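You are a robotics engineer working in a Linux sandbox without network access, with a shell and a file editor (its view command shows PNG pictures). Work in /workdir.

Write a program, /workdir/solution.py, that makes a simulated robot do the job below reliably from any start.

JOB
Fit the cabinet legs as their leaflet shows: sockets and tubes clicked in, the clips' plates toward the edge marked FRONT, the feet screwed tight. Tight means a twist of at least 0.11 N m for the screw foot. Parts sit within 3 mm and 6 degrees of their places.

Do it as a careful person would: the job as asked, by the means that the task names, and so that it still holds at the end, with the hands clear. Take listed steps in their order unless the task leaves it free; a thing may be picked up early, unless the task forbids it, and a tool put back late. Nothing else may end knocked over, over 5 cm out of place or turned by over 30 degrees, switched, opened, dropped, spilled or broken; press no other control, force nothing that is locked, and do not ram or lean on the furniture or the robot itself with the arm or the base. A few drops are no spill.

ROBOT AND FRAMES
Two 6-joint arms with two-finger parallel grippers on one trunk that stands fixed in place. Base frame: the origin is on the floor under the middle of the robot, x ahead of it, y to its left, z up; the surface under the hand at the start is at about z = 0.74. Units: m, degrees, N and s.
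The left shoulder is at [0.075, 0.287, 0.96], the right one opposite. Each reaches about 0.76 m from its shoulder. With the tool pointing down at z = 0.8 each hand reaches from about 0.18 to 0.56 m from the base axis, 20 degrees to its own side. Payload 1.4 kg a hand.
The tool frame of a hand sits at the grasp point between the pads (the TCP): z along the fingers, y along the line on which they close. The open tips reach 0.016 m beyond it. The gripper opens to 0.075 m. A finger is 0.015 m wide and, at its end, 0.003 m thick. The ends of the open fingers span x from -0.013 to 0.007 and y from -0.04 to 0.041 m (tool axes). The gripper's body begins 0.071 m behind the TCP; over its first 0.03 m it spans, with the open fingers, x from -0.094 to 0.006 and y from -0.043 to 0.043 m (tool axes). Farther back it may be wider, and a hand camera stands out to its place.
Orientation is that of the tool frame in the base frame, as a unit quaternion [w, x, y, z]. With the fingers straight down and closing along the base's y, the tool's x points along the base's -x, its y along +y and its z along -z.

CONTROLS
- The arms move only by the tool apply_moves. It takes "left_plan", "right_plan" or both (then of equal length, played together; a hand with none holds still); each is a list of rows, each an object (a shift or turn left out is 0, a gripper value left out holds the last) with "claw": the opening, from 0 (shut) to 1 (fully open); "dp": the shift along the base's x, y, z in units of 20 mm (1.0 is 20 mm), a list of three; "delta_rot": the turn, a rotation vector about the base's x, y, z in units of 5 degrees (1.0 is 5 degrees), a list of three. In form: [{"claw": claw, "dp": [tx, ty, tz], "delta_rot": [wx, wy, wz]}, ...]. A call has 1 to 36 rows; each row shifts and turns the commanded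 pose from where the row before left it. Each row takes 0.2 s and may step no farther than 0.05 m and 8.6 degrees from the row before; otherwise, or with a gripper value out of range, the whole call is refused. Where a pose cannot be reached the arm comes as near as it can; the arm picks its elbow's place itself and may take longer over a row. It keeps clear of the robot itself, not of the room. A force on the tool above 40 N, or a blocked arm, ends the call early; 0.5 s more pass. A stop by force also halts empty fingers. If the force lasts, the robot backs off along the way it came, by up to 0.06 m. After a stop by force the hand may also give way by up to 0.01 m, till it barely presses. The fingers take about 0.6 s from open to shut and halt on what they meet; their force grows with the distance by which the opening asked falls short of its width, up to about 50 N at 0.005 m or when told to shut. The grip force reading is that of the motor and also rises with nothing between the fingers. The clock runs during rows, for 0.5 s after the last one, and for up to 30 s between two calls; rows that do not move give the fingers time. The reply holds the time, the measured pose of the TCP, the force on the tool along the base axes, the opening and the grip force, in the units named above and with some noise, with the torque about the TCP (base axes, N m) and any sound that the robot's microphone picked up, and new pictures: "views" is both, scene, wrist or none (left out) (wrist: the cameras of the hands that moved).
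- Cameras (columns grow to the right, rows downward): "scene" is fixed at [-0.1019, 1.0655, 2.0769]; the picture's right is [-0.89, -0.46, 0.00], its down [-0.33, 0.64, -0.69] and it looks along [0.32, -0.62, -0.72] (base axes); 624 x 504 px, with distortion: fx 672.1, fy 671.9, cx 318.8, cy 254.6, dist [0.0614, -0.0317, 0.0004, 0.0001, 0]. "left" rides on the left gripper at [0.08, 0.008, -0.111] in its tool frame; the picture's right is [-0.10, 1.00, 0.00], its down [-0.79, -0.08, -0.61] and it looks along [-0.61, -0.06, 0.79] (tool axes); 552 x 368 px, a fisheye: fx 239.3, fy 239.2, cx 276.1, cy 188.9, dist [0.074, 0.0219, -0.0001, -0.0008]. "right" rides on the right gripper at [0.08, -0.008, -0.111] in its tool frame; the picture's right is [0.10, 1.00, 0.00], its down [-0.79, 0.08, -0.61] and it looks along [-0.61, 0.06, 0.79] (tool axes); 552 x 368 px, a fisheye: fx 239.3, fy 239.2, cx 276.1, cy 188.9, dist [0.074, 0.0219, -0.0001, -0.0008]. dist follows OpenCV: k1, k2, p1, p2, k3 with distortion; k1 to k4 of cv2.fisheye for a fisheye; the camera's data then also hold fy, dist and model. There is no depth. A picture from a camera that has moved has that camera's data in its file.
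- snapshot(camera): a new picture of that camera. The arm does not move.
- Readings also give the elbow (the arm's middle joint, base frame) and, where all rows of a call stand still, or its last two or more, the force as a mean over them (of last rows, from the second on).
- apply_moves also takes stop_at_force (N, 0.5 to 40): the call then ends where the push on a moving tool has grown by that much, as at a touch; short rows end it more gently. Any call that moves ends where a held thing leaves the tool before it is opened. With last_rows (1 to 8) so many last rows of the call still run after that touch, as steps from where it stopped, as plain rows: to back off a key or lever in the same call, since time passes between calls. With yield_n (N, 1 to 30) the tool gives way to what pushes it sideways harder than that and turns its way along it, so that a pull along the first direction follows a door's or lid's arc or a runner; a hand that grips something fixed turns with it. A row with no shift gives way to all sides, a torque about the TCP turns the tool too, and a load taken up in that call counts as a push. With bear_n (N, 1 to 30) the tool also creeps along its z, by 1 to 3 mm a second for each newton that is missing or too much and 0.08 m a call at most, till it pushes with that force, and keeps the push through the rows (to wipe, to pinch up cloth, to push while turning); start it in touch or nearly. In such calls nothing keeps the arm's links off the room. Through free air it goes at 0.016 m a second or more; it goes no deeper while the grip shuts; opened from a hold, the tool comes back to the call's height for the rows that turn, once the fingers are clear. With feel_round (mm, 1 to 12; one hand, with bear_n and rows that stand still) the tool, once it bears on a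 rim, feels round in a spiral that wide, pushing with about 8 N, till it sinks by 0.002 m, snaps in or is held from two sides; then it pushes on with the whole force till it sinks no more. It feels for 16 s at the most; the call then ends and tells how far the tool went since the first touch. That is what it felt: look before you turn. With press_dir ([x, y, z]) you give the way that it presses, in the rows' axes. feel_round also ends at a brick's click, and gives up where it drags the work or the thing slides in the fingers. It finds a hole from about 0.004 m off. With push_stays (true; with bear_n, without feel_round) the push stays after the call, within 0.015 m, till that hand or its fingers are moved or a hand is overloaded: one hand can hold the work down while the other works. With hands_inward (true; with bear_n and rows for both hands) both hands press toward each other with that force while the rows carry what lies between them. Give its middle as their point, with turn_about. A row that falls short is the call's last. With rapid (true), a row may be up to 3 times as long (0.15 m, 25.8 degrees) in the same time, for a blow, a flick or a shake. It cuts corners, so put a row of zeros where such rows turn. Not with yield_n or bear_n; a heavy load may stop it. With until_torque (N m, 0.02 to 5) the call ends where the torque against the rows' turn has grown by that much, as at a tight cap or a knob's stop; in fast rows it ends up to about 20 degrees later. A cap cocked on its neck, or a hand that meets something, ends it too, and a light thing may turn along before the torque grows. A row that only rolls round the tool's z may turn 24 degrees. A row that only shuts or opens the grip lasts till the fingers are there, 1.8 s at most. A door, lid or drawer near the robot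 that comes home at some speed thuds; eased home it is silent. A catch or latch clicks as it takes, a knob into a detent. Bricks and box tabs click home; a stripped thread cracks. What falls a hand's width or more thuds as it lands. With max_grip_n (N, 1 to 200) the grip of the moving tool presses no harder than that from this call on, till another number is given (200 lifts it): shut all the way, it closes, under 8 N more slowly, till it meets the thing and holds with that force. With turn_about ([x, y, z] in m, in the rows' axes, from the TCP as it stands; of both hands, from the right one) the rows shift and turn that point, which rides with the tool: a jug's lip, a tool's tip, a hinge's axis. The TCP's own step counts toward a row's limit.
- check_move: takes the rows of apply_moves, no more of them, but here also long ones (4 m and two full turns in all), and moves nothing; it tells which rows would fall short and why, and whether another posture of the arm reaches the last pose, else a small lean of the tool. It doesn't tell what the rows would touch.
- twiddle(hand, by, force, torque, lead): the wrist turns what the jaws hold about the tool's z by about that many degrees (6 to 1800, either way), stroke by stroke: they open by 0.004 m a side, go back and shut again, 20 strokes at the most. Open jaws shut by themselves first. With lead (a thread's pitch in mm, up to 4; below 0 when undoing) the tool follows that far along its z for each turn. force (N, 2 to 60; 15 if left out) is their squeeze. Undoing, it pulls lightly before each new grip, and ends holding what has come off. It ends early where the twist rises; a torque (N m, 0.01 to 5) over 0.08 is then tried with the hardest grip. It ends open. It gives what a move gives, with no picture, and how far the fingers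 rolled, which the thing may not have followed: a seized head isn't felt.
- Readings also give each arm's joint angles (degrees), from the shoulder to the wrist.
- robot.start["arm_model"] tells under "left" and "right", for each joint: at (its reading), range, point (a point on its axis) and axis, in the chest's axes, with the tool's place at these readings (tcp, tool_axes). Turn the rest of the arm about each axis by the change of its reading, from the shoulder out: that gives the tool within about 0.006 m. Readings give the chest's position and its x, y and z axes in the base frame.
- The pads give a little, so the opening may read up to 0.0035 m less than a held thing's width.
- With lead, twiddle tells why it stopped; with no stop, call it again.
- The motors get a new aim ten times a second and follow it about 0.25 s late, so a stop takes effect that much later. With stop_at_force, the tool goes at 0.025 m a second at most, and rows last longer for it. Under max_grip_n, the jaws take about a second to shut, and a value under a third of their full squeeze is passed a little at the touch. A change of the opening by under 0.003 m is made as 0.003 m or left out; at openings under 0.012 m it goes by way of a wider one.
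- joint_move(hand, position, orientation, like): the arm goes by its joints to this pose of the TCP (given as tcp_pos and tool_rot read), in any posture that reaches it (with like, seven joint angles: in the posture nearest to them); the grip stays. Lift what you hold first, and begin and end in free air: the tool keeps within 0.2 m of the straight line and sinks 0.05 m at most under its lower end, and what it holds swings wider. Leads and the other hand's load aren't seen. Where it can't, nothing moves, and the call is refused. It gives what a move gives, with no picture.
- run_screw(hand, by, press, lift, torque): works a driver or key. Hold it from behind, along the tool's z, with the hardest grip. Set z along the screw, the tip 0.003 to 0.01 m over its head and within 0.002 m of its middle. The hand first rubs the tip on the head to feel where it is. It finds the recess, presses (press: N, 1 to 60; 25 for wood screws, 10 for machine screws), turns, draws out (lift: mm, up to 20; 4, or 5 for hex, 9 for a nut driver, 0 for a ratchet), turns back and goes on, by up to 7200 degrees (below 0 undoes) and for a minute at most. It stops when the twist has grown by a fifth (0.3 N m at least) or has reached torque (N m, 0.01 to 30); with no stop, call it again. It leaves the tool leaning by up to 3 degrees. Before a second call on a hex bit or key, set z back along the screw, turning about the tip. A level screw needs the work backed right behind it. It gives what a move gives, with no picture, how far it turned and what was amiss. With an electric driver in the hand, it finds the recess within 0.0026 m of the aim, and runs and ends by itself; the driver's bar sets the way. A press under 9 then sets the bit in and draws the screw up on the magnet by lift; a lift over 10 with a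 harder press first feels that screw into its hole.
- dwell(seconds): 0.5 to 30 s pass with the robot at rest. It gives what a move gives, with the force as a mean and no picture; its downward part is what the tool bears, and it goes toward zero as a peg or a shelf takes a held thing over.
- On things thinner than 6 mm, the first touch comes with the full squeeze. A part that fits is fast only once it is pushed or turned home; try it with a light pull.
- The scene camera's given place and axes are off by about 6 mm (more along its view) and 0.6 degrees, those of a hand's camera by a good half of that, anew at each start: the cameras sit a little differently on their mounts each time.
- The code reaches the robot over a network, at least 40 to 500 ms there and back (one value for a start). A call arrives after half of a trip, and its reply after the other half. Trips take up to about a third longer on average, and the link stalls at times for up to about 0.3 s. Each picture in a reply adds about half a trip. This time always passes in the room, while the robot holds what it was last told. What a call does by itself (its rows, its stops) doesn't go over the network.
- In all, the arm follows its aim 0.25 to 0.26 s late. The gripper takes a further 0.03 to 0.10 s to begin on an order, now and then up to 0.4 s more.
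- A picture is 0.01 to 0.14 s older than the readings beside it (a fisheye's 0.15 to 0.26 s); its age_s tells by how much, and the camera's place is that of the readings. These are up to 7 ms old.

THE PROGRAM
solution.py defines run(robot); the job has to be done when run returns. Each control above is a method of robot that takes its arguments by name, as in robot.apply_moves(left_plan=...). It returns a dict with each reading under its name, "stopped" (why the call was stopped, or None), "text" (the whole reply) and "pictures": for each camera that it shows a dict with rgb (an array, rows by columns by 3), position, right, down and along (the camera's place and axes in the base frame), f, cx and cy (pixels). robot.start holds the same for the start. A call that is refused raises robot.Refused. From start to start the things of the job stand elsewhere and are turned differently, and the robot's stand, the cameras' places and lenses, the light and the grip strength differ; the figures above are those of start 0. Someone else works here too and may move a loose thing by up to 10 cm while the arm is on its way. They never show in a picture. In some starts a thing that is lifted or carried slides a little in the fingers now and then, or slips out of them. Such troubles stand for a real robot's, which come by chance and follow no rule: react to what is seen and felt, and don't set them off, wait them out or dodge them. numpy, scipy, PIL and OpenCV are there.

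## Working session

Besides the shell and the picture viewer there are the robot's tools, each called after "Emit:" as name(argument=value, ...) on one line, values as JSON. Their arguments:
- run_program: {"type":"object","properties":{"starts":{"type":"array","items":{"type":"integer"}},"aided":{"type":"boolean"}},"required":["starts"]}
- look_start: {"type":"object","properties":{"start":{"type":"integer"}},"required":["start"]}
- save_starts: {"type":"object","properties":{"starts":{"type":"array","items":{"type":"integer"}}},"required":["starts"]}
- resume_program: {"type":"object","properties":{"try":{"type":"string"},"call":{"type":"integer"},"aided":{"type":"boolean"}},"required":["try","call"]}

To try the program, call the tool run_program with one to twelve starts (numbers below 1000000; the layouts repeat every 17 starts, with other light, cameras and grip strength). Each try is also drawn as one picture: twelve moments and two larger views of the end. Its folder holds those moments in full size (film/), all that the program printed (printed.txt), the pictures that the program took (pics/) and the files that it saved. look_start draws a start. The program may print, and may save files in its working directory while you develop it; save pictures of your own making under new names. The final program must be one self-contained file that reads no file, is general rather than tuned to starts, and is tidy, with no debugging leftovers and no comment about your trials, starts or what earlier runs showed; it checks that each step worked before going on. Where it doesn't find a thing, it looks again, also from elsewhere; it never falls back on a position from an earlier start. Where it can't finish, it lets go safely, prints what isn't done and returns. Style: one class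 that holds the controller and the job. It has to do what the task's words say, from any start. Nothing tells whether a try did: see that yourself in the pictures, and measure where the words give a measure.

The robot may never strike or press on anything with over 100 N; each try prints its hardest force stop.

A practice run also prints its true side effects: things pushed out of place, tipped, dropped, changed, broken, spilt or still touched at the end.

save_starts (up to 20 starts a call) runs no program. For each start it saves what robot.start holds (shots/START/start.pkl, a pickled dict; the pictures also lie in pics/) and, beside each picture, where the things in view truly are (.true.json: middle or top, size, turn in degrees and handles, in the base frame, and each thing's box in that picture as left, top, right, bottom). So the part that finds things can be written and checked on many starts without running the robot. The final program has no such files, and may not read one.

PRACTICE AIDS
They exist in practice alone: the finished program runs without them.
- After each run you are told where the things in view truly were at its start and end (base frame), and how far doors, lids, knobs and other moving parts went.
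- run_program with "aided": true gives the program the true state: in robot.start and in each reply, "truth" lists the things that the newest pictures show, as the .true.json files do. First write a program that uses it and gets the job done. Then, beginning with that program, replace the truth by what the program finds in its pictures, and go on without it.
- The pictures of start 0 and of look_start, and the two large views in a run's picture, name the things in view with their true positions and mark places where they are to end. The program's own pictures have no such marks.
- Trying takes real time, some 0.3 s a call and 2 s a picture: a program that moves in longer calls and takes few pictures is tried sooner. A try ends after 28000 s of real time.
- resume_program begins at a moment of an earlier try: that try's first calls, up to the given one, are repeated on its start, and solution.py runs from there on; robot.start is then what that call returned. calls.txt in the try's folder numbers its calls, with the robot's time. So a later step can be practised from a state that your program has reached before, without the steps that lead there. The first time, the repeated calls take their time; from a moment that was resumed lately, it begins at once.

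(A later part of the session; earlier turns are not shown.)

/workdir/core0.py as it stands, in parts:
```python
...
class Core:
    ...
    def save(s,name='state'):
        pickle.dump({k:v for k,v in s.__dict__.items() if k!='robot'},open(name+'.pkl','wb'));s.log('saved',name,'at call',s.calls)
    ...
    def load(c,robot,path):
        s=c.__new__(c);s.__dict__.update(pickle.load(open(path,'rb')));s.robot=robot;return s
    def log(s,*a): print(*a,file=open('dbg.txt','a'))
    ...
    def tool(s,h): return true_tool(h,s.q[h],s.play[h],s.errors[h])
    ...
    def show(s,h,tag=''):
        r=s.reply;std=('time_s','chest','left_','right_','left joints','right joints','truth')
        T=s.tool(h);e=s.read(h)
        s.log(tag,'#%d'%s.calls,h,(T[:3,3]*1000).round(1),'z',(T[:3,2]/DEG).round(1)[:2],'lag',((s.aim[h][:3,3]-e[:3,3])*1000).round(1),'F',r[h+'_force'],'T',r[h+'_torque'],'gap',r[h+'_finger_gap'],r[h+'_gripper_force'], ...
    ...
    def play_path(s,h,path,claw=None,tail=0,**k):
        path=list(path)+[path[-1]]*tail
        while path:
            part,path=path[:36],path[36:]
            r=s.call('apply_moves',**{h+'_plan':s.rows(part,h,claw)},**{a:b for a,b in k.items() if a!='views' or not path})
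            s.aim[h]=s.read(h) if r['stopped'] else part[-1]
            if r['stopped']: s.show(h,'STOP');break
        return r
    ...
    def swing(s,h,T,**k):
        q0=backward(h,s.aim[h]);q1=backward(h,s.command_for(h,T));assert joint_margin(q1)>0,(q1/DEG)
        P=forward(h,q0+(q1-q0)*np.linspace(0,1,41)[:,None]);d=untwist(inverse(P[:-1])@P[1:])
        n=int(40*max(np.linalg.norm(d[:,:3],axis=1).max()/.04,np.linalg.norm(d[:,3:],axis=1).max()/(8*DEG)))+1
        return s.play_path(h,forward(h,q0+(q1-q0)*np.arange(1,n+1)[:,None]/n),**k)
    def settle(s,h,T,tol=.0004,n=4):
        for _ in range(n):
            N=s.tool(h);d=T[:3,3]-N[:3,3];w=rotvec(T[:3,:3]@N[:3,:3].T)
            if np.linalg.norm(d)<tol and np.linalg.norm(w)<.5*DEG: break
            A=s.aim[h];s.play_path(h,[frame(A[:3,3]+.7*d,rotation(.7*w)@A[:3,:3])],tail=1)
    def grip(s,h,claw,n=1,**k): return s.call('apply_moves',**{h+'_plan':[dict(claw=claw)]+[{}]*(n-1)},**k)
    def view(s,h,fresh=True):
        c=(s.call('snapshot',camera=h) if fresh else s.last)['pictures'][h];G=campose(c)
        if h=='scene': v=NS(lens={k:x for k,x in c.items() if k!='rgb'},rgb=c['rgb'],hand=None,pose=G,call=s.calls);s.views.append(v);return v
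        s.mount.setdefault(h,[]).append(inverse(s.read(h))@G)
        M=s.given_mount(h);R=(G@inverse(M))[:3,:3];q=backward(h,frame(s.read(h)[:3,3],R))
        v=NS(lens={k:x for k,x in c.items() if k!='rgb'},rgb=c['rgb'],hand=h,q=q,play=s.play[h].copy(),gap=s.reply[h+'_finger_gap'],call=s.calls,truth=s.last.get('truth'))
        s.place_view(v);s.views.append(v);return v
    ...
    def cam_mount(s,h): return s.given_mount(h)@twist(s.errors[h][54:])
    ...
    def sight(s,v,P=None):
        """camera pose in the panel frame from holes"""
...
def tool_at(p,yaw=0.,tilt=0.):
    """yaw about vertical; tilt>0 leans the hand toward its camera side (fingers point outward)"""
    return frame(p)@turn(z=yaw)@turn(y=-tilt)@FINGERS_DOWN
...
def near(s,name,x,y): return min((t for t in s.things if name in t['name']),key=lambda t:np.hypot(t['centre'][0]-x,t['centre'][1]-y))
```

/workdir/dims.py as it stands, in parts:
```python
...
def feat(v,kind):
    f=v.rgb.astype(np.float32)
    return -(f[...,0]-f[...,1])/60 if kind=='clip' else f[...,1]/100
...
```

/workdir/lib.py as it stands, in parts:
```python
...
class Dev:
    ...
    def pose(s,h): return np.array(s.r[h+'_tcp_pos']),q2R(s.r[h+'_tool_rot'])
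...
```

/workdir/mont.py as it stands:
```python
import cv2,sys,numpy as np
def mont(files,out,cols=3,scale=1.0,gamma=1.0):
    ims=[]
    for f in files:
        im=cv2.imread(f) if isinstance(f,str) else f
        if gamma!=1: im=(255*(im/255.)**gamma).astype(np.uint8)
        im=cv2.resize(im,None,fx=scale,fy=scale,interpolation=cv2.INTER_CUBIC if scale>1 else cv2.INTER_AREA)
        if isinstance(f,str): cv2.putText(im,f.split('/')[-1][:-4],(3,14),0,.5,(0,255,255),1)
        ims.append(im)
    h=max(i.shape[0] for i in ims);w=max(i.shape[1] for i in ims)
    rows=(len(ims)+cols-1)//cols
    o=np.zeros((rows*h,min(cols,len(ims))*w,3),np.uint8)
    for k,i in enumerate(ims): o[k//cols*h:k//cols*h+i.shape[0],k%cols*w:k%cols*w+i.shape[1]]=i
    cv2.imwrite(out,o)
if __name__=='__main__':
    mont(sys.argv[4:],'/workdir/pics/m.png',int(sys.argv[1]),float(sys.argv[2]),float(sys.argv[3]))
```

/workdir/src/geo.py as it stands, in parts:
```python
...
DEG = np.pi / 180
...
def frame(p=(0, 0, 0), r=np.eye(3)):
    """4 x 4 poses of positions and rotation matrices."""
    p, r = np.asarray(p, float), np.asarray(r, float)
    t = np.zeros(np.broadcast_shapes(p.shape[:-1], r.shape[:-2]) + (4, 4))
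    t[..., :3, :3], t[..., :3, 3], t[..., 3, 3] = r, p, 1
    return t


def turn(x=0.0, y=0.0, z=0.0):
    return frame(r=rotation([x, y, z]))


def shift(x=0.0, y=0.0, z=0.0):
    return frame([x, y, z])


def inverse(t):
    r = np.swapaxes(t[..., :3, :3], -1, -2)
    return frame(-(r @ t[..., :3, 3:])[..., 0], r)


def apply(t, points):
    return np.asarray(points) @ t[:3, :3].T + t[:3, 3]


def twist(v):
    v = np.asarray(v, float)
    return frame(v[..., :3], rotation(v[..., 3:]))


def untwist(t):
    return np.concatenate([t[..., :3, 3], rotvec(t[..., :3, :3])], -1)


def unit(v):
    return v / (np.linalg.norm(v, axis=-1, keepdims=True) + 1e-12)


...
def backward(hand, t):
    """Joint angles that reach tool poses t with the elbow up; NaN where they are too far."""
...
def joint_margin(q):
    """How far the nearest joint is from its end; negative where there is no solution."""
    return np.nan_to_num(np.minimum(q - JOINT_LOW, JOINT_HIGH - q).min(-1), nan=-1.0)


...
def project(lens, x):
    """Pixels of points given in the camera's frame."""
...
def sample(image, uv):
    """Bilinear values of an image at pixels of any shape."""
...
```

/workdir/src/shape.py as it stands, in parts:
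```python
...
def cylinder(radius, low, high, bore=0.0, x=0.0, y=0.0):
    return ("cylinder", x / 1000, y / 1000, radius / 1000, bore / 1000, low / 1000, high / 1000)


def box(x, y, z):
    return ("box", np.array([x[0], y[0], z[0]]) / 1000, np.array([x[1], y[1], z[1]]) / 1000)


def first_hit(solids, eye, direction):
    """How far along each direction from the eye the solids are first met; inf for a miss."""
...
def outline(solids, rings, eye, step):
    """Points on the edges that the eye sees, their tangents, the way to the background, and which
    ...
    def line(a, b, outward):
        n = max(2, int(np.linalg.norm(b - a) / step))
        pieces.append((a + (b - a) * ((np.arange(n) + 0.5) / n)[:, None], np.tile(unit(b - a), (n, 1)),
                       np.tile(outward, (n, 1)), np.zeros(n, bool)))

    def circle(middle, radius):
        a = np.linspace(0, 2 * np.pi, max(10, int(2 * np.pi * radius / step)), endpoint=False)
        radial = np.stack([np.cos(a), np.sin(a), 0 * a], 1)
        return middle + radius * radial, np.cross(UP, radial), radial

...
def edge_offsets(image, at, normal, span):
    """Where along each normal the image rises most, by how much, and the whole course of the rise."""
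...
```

View /workdir/pics/m.png

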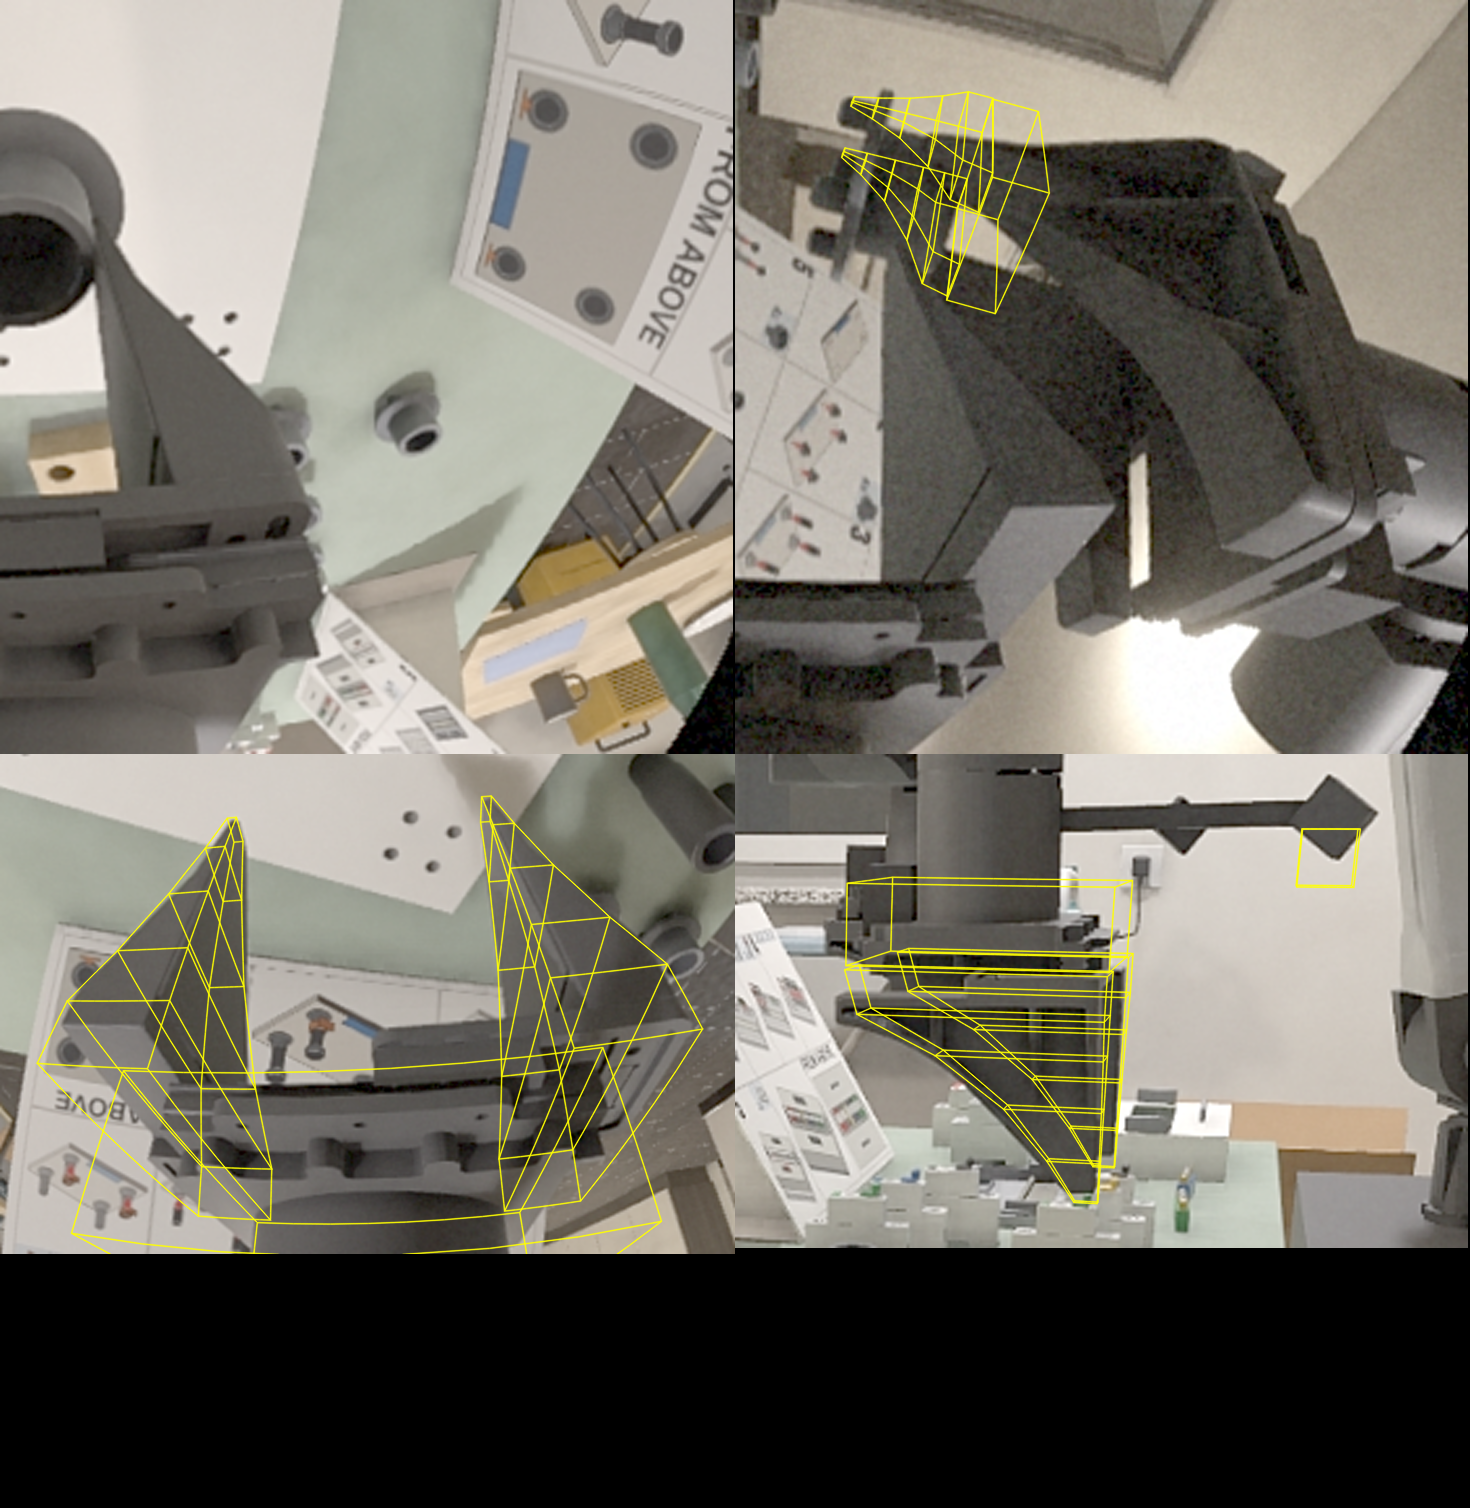

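```bash
cd /workdir
cat > core1.py <<'E'
from core0 import *
from src.shape import *
SH=dict(socket=([cylinder(4.4,0,9,x=a,y=b) for a in(-14,14) for b in(-14,14)]+[cylinder(29,9,13),cylinder(18.85,13,37.6)],[(.0142,.0376)]),
 tube=([cylinder(13.8,0,23),cylinder(15.85,23,84.3)],[(.0105,.0843)]),
 foot=([cylinder(9,0,25),cylinder(23.85,25,36.8)],[(.0188,.0378)]),
 clip=([cylinder(20.9,0,15.7,16.6),box((-5.7,5.7),(-32.3,-20),(0,15.7)),box((-20.7,20.7),(-35.8,-32.3),(0,21.7))],[]),
 panel=([box((-170.2,170.2),(-118.3,118.3),(-17,0))],[]))
FINGER=np.array([[16,-2,7,3],[0,-13,7,6],[-20,-30,7,11],[-40,-56,7,18],[-55,-85,7,25],[-71,-90,7,25]])/1e3
def prep(s,v):
    f=v.rgb.astype(np.float32);v.grey=f[...,1]/100
    v.feat=dict(clip=-(f[...,0]-f[...,1])/60,panel=-(f[...,0]-.3*f[...,1])/100);v.feat['tube']=v.feat['socket']=v.feat['foot']=(f[...,1]-.5*f[...,2])/55
    m=np.zeros(f.shape[:2],np.uint8);C=inverse(s.cam_mount(v.hand))
    for sg in(-1,1):
        P=np.array([[[x,sg*(v.gap/2+y),z] for x in(a,b) for y in(0,t)] for z,a,b,t in FINGER])
        for i in range(len(P)-1): cv2.fillConvexPoly(m,cv2.convexHull(project(v.lens,apply(C,P[i:i+2].reshape(-1,3))).round().astype(np.int32)),1)
    u=project(v.lens,apply(C,[[x,y,z] for x in(-.094,.006) for y in(-.05,0,.05) for z in(-.066,-.13)]));cv2.fillConvexPoly(m,cv2.convexHull(u.round().astype(np.int32)),1)
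    m[:3]=m[-3:]=1;yy,xx=np.mgrid[:368,:552];m[np.hypot(xx-276,yy-188)>275]=1
    v.blind=cv2.dilate(m,np.ones((7,7),np.uint8)).astype(np.float32)
def fit(s,kind,T,views,sig,B=None,spans=(6,4,3,2,2),step=.002,others=()):
    B=frame(T[:3,3]) if B is None else B;x=np.zeros(6);sig=np.array(sig,float)+1e-9;T0=inverse(B)@T
    for span in spans:
        H=np.diag(1/sig**2);g=-x/sig**2;n_all=0;n_ok=0
        Ts=B@twist(np.vstack([x,x+1e-5*np.eye(6)]))@T0
        for v in views:
            if not hasattr(v,'blind'): prep(s,v)
            C=inverse(v.pose)@Ts;p,t,a,inn=outline(*SH[kind],inverse(C[0])[:3,3],step)
            U=project(v.lens,p@np.swapaxes(C[:,:3,:3],1,2)+C[:,None,:3,3]);uv=U[0]
            tt=unit(project(v.lens,apply(C[0],p+1e-4*t))-uv);n=tt[:,::-1]*[1,-1];n*=np.sign(((project(v.lens,apply(C[0],p+1e-4*a))-uv)*n).sum(1))[:,None]
            ok=sample(v.blind,uv)<.5
            for k2,T2 in others:
                I=inverse(T2);e=apply(I,v.pose[:3,3]);ok&=first_hit(SH[k2][0],e,apply(I@Ts[0],p+.002*a)-e)>(1 if kind=='panel' else 1e9)*.999
            o,w=edge_offsets(v.feat[kind],uv,n,span)
            if inn.any(): o[inn],w[inn]=edge_offsets(v.grey*2,uv[inn],n[inn],span)
            J=(((U[1:]-uv)*n).sum(2)/1e-5).T;W=ok*np.clip(w/.2,0,1)**2/(1+(o/(span/3))**2)**2/.5**2
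            H+=J.T@(W[:,None]*J);g+=J.T@(W*o);n_all+=ok.sum();n_ok+=(ok&(w>.08)&(np.abs(o)<1)).sum()
        x=x+np.linalg.solve(H,g)
    return B@twist(x)@T0,n_ok/max(n_all,1),x,np.sqrt(np.diag(np.linalg.inv(H)))
def overlay(v,kind,T,k=4,half=55):
    C=inverse(v.pose)@T;eye=inverse(C)[:3,3];p,t,a,inn=outline(*SH[kind],eye,.002)
    uv=project(v.lens,apply(C,p));c=uv.mean(0).round().astype(int)
    im=cv2.getRectSubPix(v.rgb,(2*half+1,2*half+1),(float(c[0]),float(c[1])));im=(255*(im/255.)**.6).astype(np.uint8)
    im=cv2.resize(im,None,fx=k,fy=k,interpolation=cv2.INTER_CUBIC)[...,::-1].copy()
    for x,y in (uv-c+half+.5)*k-.5: cv2.circle(im,(int(round(x)),int(round(y))),1,(0,255,255),-1)
    return im
def base_pose(t): return t['pose']@shift(z=-t['size'][2]/2,y=.0075*('clip' in t['name']))
def leg(s,i,z=0.): return s.panel@shift([-.125,.125,-.125,.125][i],[-.072,-.072,.072,.072][i],z)
def true_near(s,name,p):
    c=[t for t in s.now if name in t['name']]
    if not c: return None
    t=min(c,key=lambda t:np.linalg.norm(apply(s.map,t['centre'])-p));return (apply(inverse(s.P_true),t['centre'])*1000).round(1),t['yaw'],t['tilt']
def pick(s,h,kind,T,G,force=30,up=.06):
    s.swing(h,frame([*G[:2,3],max(.88,G[2,3]+up)],G[:3,:3]) if joint_margin(backward(h,frame([*G[:2,3],.9],G[:3,:3])))>.03 else shift(x=-.03,z=.11)@G)
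    s.line(h,shift(z=.03)@G);s.line(h,G,step=.01);s.settle(h,G,.001);s.grip(h,0.,max_grip_n=force);s.show(h,'grip')
    held=inverse(s.tool(h))@T;s.line(h,shift(z=up)@G);return held
def inhand(s,h,kind,held,tag):
    v=s.view(h);T=v.tool@held
    T2,sup,x,sd=fit(s,kind,T,[v],[.003,.002,.003,.01,.06,.05*(kind=='clip')],B=v.tool)
    s.log('inhand',kind,round(sup,2),(x*[1e3,1e3,1e3,1/DEG,1/DEG,1/DEG]).round(2),(sd*[1e3,1e3,1e3,1/DEG,1/DEG,1/DEG]).round(2));cv2.imwrite(f'o_{tag}.png',overlay(v,kind,T2))
    return inverse(v.tool)@T2,v
def repanel(s,v):
    if s.sight(v) is not None: P=v.pose@inverse(v.seen)
    else: P=fit(s,'panel',s.panel,[v],[.003]*3+[.005]*3,step=.006)[0]
    return P
E
cat > solution.py <<'E'
import sys;sys.path.insert(0,'/workdir')
from core1 import *
def run(robot):
    s=Core.load(robot,'/workdir/runs/004_start0/cal.pkl');h='left'
    t=near(s,'socket',.568,.247);T=base_pose(t)
    held=pick(s,h,'socket',T,tool_at([*T[:2,3],.775],-1.8),up=.05)
    s.line(h,shift(x=-.03,z=.06)@s.tool(h))
    best=min((leg(s,0)@turn(z=k*np.pi/2) for k in range(4)),key=lambda L:abs(np.nan_to_num(backward(h,L@inverse(held))[5],nan=9)-.5))
    s.swing(h,shift(z=.13)@best@inverse(held));s.line(h,shift(z=.035)@best@inverse(held),tail=1)
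    held,v=inhand(s,h,'socket',held,'s1');P=repanel(s,v);s.log('panel',untwist(inverse(s.panel)@P)*1000);best=P@inverse(s.panel)@best
    G=best@inverse(held)
    s.line(h,shift(z=.004)@G,step=.01);s.settle(h,shift(z=.004)@G);s.show(h,'above');held,v=inhand(s,h,'socket',held,'s2');s.log(true_near(s,'socket',best[:3,3]),'goal',G[:3,3]*1000)
    s.save('above')
    for i in range(22):
        s.play_path(h,[shift(z=-.002)@s.aim[h]]);s.show(h,'down')
        if s.reply['left_force'][2]>32 or s.reply['stopped']: break
    s.view(h);s.log(true_near(s,'socket',best[:3,3]));s.save()
E
```

```text
(no output)
```

Emit:
resume_program(try="004_start0", call=19, aided=true)

```text
start 0: the program ran to its end; ended at 111 s after 42 calls; force stops 0; side effects: wl socket2 is still touched; picture: runs/007_start0/film.png
truly, at the start (base frame, m): cabinet floor panel middle [0.422, -0.001, 0.749], turned -101.0 degrees; plinth clip middle [0.289, 0.318, 0.751], turned 157.0 degrees; plinth clip middle [0.277, 0.241, 0.751], turned -96.0 degrees; leg socket middle [0.58, 0.339, 0.759], turned -115.0 degrees; leg tube middle [0.445, 0.237, 0.782], turned -73.0 degrees; screw foot middle [0.278, -0.299, 0.759], turned -65.0 degrees; leg socket middle [0.634, -0.274, 0.759], turned -96.0 degrees; leg tube middle [0.454, 0.308, 0.782], turned -85.0 degrees; screw foot middle [0.537, -0.353, 0.759], turned 65.0 degrees; leg socket middle [0.568, 0.247, 0.759], turned -81.0 degrees; leg tube middle [0.373, 0.271, 0.782], turned -88.0 degrees; screw foot middle [0.549, -0.438, 0.759], turned -87.0 degrees; leg socket middle [0.521, -0.259, 0.759], turned 128.0 degrees; leg tube middle [0.368, 0.341, 0.782], turned -71.0 degrees; screw foot middle [0.418, -0.415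, 0.759], turned 55.0 degrees; green lever breaker middle [0.375, -0.49, 0.778], turned -93.0 degrees
truly, at the end (base frame, m): cabinet floor panel middle [0.422, -0.001, 0.749], turned -101.0 degrees; plinth clip middle [0.289, 0.318, 0.751], turned 157.0 degrees; plinth clip middle [0.277, 0.241, 0.751], turned -96.0 degrees; leg socket middle [0.58, 0.339, 0.759], turned -115.0 degrees; leg tube middle [0.445, 0.237, 0.782], turned -73.0 degrees; screw foot middle [0.278, -0.299, 0.759], turned -65.0 degrees; leg socket middle [0.634, -0.274, 0.759], turned -96.0 degrees; leg tube middle [0.454, 0.308, 0.782], turned -85.0 degrees; screw foot middle [0.537, -0.353, 0.759], turned 65.0 degrees; leg socket middle [0.376, 0.135, 0.767], turned -11.0 degrees; leg tube middle [0.373, 0.271, 0.782], turned -88.0 degrees; screw foot middle [0.549, -0.438, 0.759], turned -87.0 degrees; leg socket middle [0.521, -0.259, 0.759], turned 128.0 degrees; leg tube middle [0.368, 0.341, 0.782], turned -71.0 degrees; screw foot middle [0.418, -0.415, 0.759], turned 55.0 degrees; yellow lever breaker middle [0.36, -0.555, 0.778], turned -87.0 degrees
```

```bash
cd /workdir; d=$(ls -d runs/* | tail -1); echo $d; cut -c1-260 $d/dbg.txt; python3 mont.py 3 1 1 $d/o_*.png $(ls $d/pics/*.png | tail -1)
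```

```text
runs/007_start0
grip #27 left [573.3 249.4 776.5] z [ 0.2 -0.2] lag [-2.4 -0.8 -1.1] F [9.9, -1.7, 2.8] T [0.02, 0.13, 0.04] gap 0.0366 28.8 t 80.8 []
inhand socket 0.86 [ 0.94  2.01  1.23  0.13 -1.23  0.  ] [0.16 0.09 0.23 0.24 0.29 0.  ]
panel [ 0.2659  1.3115  0.7465  2.3088  3.3311 -4.8398]
above #37 left [379.9 136.9 798.5] z [-0.7  1.5] lag [ 1.7 -1.3  1.7] F [6.8, -2.8, -2.4] T [-0.01, 0.04, -0.05] gap 0.0366 28.4 t 92.6 []
inhand socket 0.79 [ 0.22  0.02 -0.19  0.    0.16  0.  ] [0.17 0.09 0.24 0.24 0.31 0.  ]
(array([-125.5,  -72.3,   23. ]), -11.0, 2) goal [381.5615 136.1639 796.6526]
saved above at call 38
down #39 left [380.8 136.4 798.4] z [-0.4  1.3] lag [ 0.9 -0.6 -0.1] F [3.3, -1.0, -0.9] T [-0.01, 0.04, -0.08] gap 0.0366 29.1 t 93.7 []
down #40 left [381.1 136.5 797. ] z [-0.2  1.2] lag [ 0.5 -0.9 -0.7] F [1.8, -0.9, 1.6] T [-0.01, 0.09, -0.04] gap 0.0366 28.6 t 94.5 []
down #41 left [381.4 136.5 796.5] z [-0.1  1.1] lag [ 0.3 -1.2 -1.7] F [-1.5, 0.8, 1.5] T [0.03, 0.07, -0.03] gap 0.0366 29.0 t 95.2 []
down #42 left [381.6 136.3 794.8] z [-0.1  1.1] lag [ 0.1 -0.9 -2. ] F [-1.2, 1.6, 2.4] T [0.02, 0.08, -0.05] gap 0.0366 28.5 t 96.1 []
down #43 left [381.2 136.1 793.4] z [-0.1  1.2] lag [ 0.5 -0.8 -2.6] F [-0.4, -1.1, 6.6] T [0.01, 0.1, 0.11] gap 0.0366 28.3 t 96.9 []
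down #44 left [380.8 136.  792.1] z [-0.1  1.2] lag [ 0.9 -0.5 -3.3] F [-1.3, 0.5, 6.4] T [0.0, 0.07, 0.16] gap 0.0366 27.8 t 97.7 []
down #45 left [381.  136.4 791.2] z [-0.1  1.2] lag [ 0.6 -1.1 -4.4] F [0.4, -0.1, 6.7] T [0.02, 0.03, 0.17] gap 0.0366 28.4 t 98.5 []
down #46 left [380.7 136.  789.8] z [-0.3  1.2] lag [ 1.1 -0.2 -5.1] F [-0.3, 0.3, 9.3] T [-0.01, 0.05, 0.18] gap 0.0366 28.2 t 99.3 []
down #47 left [380.8 136.2 788.7] z [-0.2  1.2] lag [ 0.8 -0.9 -5.9] F [0.4, -1.1, 10.8] T [0.02, 0.01, 0.2] gap 0.0366 28.0 t 100.1 []
down #48 left [380.5 136.2 787.6] z [-0.2  1.2] lag [ 1.3 -0.5 -6.9] F [-2.4, 0.6, 14.0] T [-0.06, 0.03, 0.19] gap 0.0366 28.2 t 100.9 []
down #49 left [380.9 136.1 786.5] z [-0.3  1.3] lag [ 1.1 -0.4 -7.8] F [-1.2, 0.5, 14.9] T [-0.07, 0.0, 0.18] gap 0.0366 28.8 t 101.7 []
down #50 left [380.5 136.4 784.8] z [-0.3  1.3] lag [ 1.3 -0.9 -8.1] F [1.0, 0.4, 16.0] T [-0.01, 0.02, 0.18] gap 0.0366 28.1 t 102.5 []
down #51 left [380.5 136.4 783.9] z [-0.3  1.3] lag [ 1.2 -0.9 -9.2] F [0.8, -1.0, 16.7] T [-0.1, 0.0, 0.17] gap 0.0366 28.0 t 103.3 []
down #52 left [379.9 136.9 782.7] z [-0.5  1.4] lag [  1.8  -1.6 -10. ] F [0.8, -0.6, 19.4] T [-0.11, 0.03, 0.21] gap 0.0366 28.4 t 104.2 ['heard: snap']
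down #53 left [379.5 137.  781.8] z [-0.6  1.5] lag [  2.4  -1.3 -11.1] F [-0.5, -0.3, 23.0] T [-0.25, 0.01, 0.22] gap 0.0366 28.5 t 105.0 []
down #54 left [378.9 137.3 781.3] z [-0.7  1.5] lag [  2.9  -1.8 -12.6] F [0.1, 0.3, 26.2] T [-0.3, 0.08, 0.2] gap 0.0366 28.4 t 105.8 []
down #55 left [378.5 137.5 779.2] z [-0.9  1.7] lag [  3.4  -1.8 -12.5] F [2.7, -0.4, 23.4] T [-0.21, 0.1, 0.2] gap 0.037 29.6 t 106.6 []
down #56 left [378.3 137.8 777.4] z [-1.   1.7] lag [  3.5  -2.3 -12.7] F [2.2, -1.3, 23.5] T [-0.1, 0.11, 0.22] gap 0.037 29.5 t 107.4 []
down #57 left [377.7 137.8 776.7] z [-1.1  1.8] lag [  4.3  -2.  -14.1] F [0.5, 0.0, 27.4] T [-0.38, -0.06, 0.24] gap 0.0368 29.2 t 108.2 []
down #58 left [377.1 138.3 775.9] z [-1.3  1.8] lag [  5.1  -2.6 -15.3] F [2.6, -1.1, 28.9] T [-0.31, 0.08, 0.18] gap 0.0368 29.0 t 109.0 []
down #59 left [376.4 138.7 773.8] z [-1.6  2. ] lag [  5.8  -3.1 -15.3] F [2.4, 0.0, 29.6] T [-0.37, 0.05, 0.24] gap 0.0368 28.8 t 109.8 []
down #60 left [375.7 139.1 772.6] z [-1.7  2.1] lag [  6.4  -3.  -16. ] F [2.7, -2.0, 30.9] T [-0.33, 0.18, 0.19] gap 0.0366 28.9 t 110.6 []
(array([-124.7,  -71.1,    9. ]), -11.0, 0)
saved state at call 61
```

```bash
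cd /workdir && ls && wc -l src/*.py core0.py core1.py solution.py && cat src/geo.py
```

```text
__pycache__
cal.pkl
cal1.py
cal2.py
cal3.py
cal4.py
cal5.py
col1.py
core0.py
core1.py
cv1.py
dims.py
dims2.py
grip1.py
holes.py
k1.py
kin.py
lib.py
mont.py
pics
runs
shots
solution.py
src
start0
tab.py
  242 src/geo.py
  101 src/shape.py
  150 core0.py
   63 core1.py
   17 solution.py
  573 total
import itertools

import cv2
import numpy as np
from scipy import ndimage

DEG = np.pi / 180
UP = np.array([0.0, 0.0, 1.0])
HANDS = ("left", "right")


# ---------------------------------------------------------------- geometry

def rotation(v):
    """Rotation matrices of rotation vectors."""
    v = np.asarray(v, float)
    angle = np.linalg.norm(v, axis=-1)[..., None, None] + 1e-12
    k = np.zeros(v.shape[:-1] + (3, 3))
    k[..., 0, 1], k[..., 0, 2], k[..., 1, 2] = -v[..., 2], v[..., 1], -v[..., 0]
    k = k - np.swapaxes(k, -1, -2)
    return np.eye(3) + np.sin(angle) / angle * k + (1 - np.cos(angle)) / angle ** 2 * (k @ k)


def rotvec(r):
    """Rotation vectors of rotation matrices (turns under half a circle)."""
    s = 0.5 * np.stack([r[..., 2, 1] - r[..., 1, 2], r[..., 0, 2] - r[..., 2, 0],
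                        r[..., 1, 0] - r[..., 0, 1]], -1)
    sine = np.linalg.norm(s, axis=-1, keepdims=True) + 1e-12
    cosine = (r[..., 0, 0] + r[..., 1, 1] + r[..., 2, 2] - 1)[..., None] / 2
    return s * np.arctan2(sine, cosine) / sine


def frame(p=(0, 0, 0), r=np.eye(3)):
    """4 x 4 poses of positions and rotation matrices."""
    p, r = np.asarray(p, float), np.asarray(r, float)
    t = np.zeros(np.broadcast_shapes(p.shape[:-1], r.shape[:-2]) + (4, 4))
    t[..., :3, :3], t[..., :3, 3], t[..., 3, 3] = r, p, 1
    return t


def turn(x=0.0, y=0.0, z=0.0):
    return frame(r=rotation([x, y, z]))


def shift(x=0.0, y=0.0, z=0.0):
    return frame([x, y, z])


def inverse(t):
    r = np.swapaxes(t[..., :3, :3], -1, -2)
    return frame(-(r @ t[..., :3, 3:])[..., 0], r)


def apply(t, points):
    return np.asarray(points) @ t[:3, :3].T + t[:3, 3]


def twist(v):
    v = np.asarray(v, float)
    return frame(v[..., :3], rotation(v[..., 3:]))


def untwist(t):
    return np.concatenate([t[..., :3, 3], rotvec(t[..., :3, :3])], -1)


def unit(v):
    return v / (np.linalg.norm(v, axis=-1, keepdims=True) + 1e-12)


def wrap(angle, period=2 * np.pi):
    return (angle + period / 2) % period - period / 2


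def heading(t):
    return np.arctan2(t[1, 0] - t[0, 1], t[0, 0] + t[1, 1])


def angle_between(a, b):
    return np.arctan2(np.linalg.norm(np.cross(a, b)), np.dot(a, b))


def aligning(a, b):
    """The smallest rotation that takes direction a to direction b."""
    return rotation(unit(np.cross(a, b)) * angle_between(a, b))


def blend(a, b, f):
    f = np.asarray(f, float)[..., None]
    return frame(a[:3, 3] + f * (b[:3, 3] - a[:3, 3]),
                 rotation(f * rotvec(b[:3, :3] @ a[:3, :3].T)) @ a[:3, :3])


def gauss_newton(residuals, x, steps=5):
    """Least squares on a function that takes a batch of parameter vectors."""
    for _ in range(steps):
        r = residuals(np.vstack([x, x + 1e-5 * np.eye(len(x))]))
        jacobian = (r[1:] - r[0]).T / 1e-5
        x = x - np.linalg.solve(jacobian.T @ jacobian + 1e-9 * np.eye(len(x)), jacobian.T @ r[0])
    return x, jacobian.T @ jacobian


# ---------------------------------------------------------------- the arms

FINGERS_DOWN = turn(y=np.pi)
ARM_BASE = {"left": np.array([0.06, 0.3, 0.96]), "right": np.array([0.06, -0.3, 0.96])}
LINKS = np.array([[0, 0, 0], [0.02, 0, 0], [0, 0, 0.264], [0.245, 0, 0.06], [0, 0, -0.0739], [0, 0, 0]])
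JOINT_AXES = np.array([[0, 0, 1.0], [0, 1, 0], [0, 1, 0], [0, 1, 0], [-1, 0, 0], [0, 0, -1]])
JOINT_ZERO = np.array([0, 0, 90, 90, 90, 0]) * DEG
JOINT_LOW = np.array([-140, -88, 19, -88, 2, -118]) * DEG
JOINT_HIGH = np.array([140, 118, 175, 88, 178, 118]) * DEG
WRIST_TO_TCP = np.array([0.044, 0, 0.1664])

# An arm's errors, as mean and spread: joint zeros, play, sag per N m, shift and lean of each link,
# and the seat of the camera.
ERROR_MEAN = np.concatenate([
    np.zeros(6), np.array([-0.11, -0.03, -0.01, -0.08, -0.12, -0.22]) * DEG,
    np.array([0, 0.04, 0, 0.45, 0.4, 0]) * DEG, np.zeros(18), [0, 0.8 * DEG, 0], np.zeros(21)])
ERROR_SPREAD = np.concatenate([
    np.array([0.8, 0.8, 0.8, 2.5, 2.5, 2.5]) * DEG, np.array([0.03, 0.03, 0.02, 0.03, 0.04, 0.07]) * DEG,
    np.array([0.001, 0.03, 0.05, 0.3, 0.4, 0.01]) * DEG, [0.002] * 3, [0.0006] * 15,
    [0.5 * DEG] * 3, [0.15 * DEG] * 15, [0.0035] * 3, [0.4 * DEG] * 3])


def link_frames(hand, q, errors=None):
    """The frames of the six links and of the tool for joint angles q."""
    t, frames = frame(ARM_BASE[hand]), []
    for j in range(6):
        link = frame(LINKS[j], rotation((q[..., j, None] - JOINT_ZERO[j]) * JOINT_AXES[j]))
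        if errors is not None:
            t = t @ frame(errors[..., 18 + 3 * j:21 + 3 * j], rotation(errors[..., 36 + 3 * j:39 + 3 * j]))
        t = t @ link
        frames.append(t)
    return frames + [t @ FINGERS_DOWN @ frame(WRIST_TO_TCP)]


def forward(hand, q):
    return link_frames(hand, q)[-1]


def backward(hand, t):
    """Joint angles that reach tool poses t with the elbow up; NaN where they are too far."""
    wrist = t[..., :3, 3] - t[..., :3, :3] @ WRIST_TO_TCP - ARM_BASE[hand]
    q1 = np.arctan2(wrist[..., 1], wrist[..., 0])
    m = rotation(-q1[..., None] * UP) @ t[..., :3, :3] @ FINGERS_DOWN[:3, :3]
    pitch = np.arctan2(m[..., 0, 2], m[..., 2, 2])
    out = np.hypot(wrist[..., 0], wrist[..., 1]) - LINKS[1, 0] - LINKS[4, 2] * np.sin(pitch)
    up = wrist[..., 2] - LINKS[4, 2] * np.cos(pitch)
    upper, fore = LINKS[2, 2], np.linalg.norm(LINKS[3])
    cosine = (out ** 2 + up ** 2 - upper ** 2 - fore ** 2) / (2 * upper * fore)
    bend = np.arccos(np.where(np.abs(cosine) <= 1, cosine, np.nan))
    q2 = np.arctan2(out, up) - np.arctan2(fore * np.sin(bend), upper + fore * np.cos(bend))
    q3 = bend + np.arctan2(LINKS[3, 2], LINKS[3, 0])
    return np.stack([q1, q2, q3, pitch + np.pi - q2 - q3, np.pi / 2 + np.arcsin(np.clip(m[..., 1, 2], -1, 1)),
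                     -np.arctan2(m[..., 1, 0], m[..., 1, 1])], -1)


def joint_margin(q):
    """How far the nearest joint is from its end; negative where there is no solution."""
    return np.nan_to_num(np.minimum(q - JOINT_LOW, JOINT_HIGH - q).min(-1), nan=-1.0)


def gravity_torques(hand, q):
    frames = link_frames(hand, q)
    at = [f[..., :3, 3] for f in frames]
    masses = [(1, 1.5, (at[1] + at[2]) / 2), (2, 1.0, (at[2] + at[3]) / 2), (3, 0.9, at[4]),
              (5, 0.8, (frames[6] @ [-0.035, 0, -0.1, 1])[..., :3])]
    torques = np.zeros(q.shape)
    for link, mass, place in masses:
        for j in range(1, link + 1):
            axis = frames[j][..., :3, :3] @ JOINT_AXES[j]
            torques[..., j] += (axis * np.cross(place - at[j], -9.81 * mass * UP)).sum(-1)
    return torques


def true_tool(hand, q, play, errors, torques=None):
    """Where the tool truly is when the motors read q."""
    torques = gravity_torques(hand, q) if torques is None else torques
    q = q + errors[..., :6] + errors[..., 6:12] * play + errors[..., 12:18] * torques
    return link_frames(hand, q, errors)[-1]


# ---------------------------------------------------------------- cameras

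def project(lens, x):
    """Pixels of points given in the camera's frame."""
    k = lens["dist"]
    if lens["model"] == "fisheye":
        r = np.hypot(x[..., 0], x[..., 1]) + 1e-12
        a = np.arctan2(r, x[..., 2])
        s = a * a
        scale = a * (1 + s * (k[0] + s * (k[1] + s * (k[2] + s * k[3])))) / r
    else:
        depth = np.maximum(x[..., 2], 1e-3)
        s = np.minimum((x[..., 0] ** 2 + x[..., 1] ** 2) / depth ** 2, 1.0)
        scale = (1 + s * (k[0] + s * (k[1] + s * k[4]))) / depth
    return np.stack([lens["f"] * x[..., 0] * scale + lens["cx"] - 0.5,
                     lens["fy"] * x[..., 1] * scale + lens["cy"] - 0.5], -1)


def rays(lens, uv):
    """Unit directions, in the camera's frame, of pixels."""
    k = lens["dist"]
    x, y = (uv[..., 0] + 0.5 - lens["cx"]) / lens["f"], (uv[..., 1] + 0.5 - lens["cy"]) / lens["fy"]
    seen = np.hypot(x, y) + 1e-12
    terms = (k[0], k[1], k[2], k[3]) if lens["model"] == "fisheye" else (k[0], k[1], k[4], 0.0)
    a = np.linspace(0, 1.6 if lens["model"] == "fisheye" else 1.0, 800)
    a = np.interp(seen, a * (1 + sum(c * a ** (2 * i + 2) for i, c in enumerate(terms))), a)
    if lens["model"] != "fisheye":
        a = np.arctan(a)
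    return np.stack([x / seen * np.sin(a), y / seen * np.sin(a), np.cos(a)], -1)


def sample(image, uv):
    """Bilinear values of an image at pixels of any shape."""
    flat = uv.reshape(-1, 2).astype(np.float32)
    count = len(flat)
    flat = np.resize(flat, (count // 1000 + 1, 1000, 2))
    values = cv2.remap(image, flat, None, cv2.INTER_LINEAR, borderMode=cv2.BORDER_REPLICATE)
    return values.reshape((-1,) + image.shape[2:])[:count].reshape(uv.shape[:-1] + image.shape[2:])


def dark_spots(rgb):
    """Middles of small dark spots on a pale ground."""
    grey = cv2.GaussianBlur(rgb.astype(np.float32).mean(2), (0, 0), 0.6)
    ground = cv2.morphologyEx(grey, cv2.MORPH_CLOSE, cv2.getStructuringElement(cv2.MORPH_ELLIPSE, (33, 33)))
    _, labels, stats, _ = cv2.connectedComponentsWithStats((grey < 0.62 * ground).astype(np.uint8))
    square, cross = np.ones((3, 3), np.uint8), cv2.getStructuringElement(cv2.MORPH_CROSS, (3, 3))
    spots = []
    for i, (x, y, w, h, area) in enumerate(stats):
        if not (5 <= area <= 700 and area > 0.5 * w * h and max(w, h) <= 3 * min(w, h)
                and 4 <= x <= grey.shape[1] - w - 4 and 4 <= y <= grey.shape[0] - h - 4):
            continue
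        box = np.s_[y - 4:y + h + 4, x - 4:x + w + 4]
        spot = cv2.dilate(cv2.dilate((labels[box] == i).astype(np.uint8), square), cross)
        around = grey[box][cv2.dilate(spot, square) > spot]
        level = np.median(around)
        weight = np.clip((0.85 * level - grey[box]) / (0.3 * level), 0, 1) * spot
        if level > 35 and around.min() > 0.7 * level and weight.sum() > 1:
            rows, columns = np.mgrid[box]
            spots.append([(weight * columns).sum() / weight.sum(), (weight * rows).sum() / weight.sum()])
    return np.array(spots).reshape(-1, 2)
```

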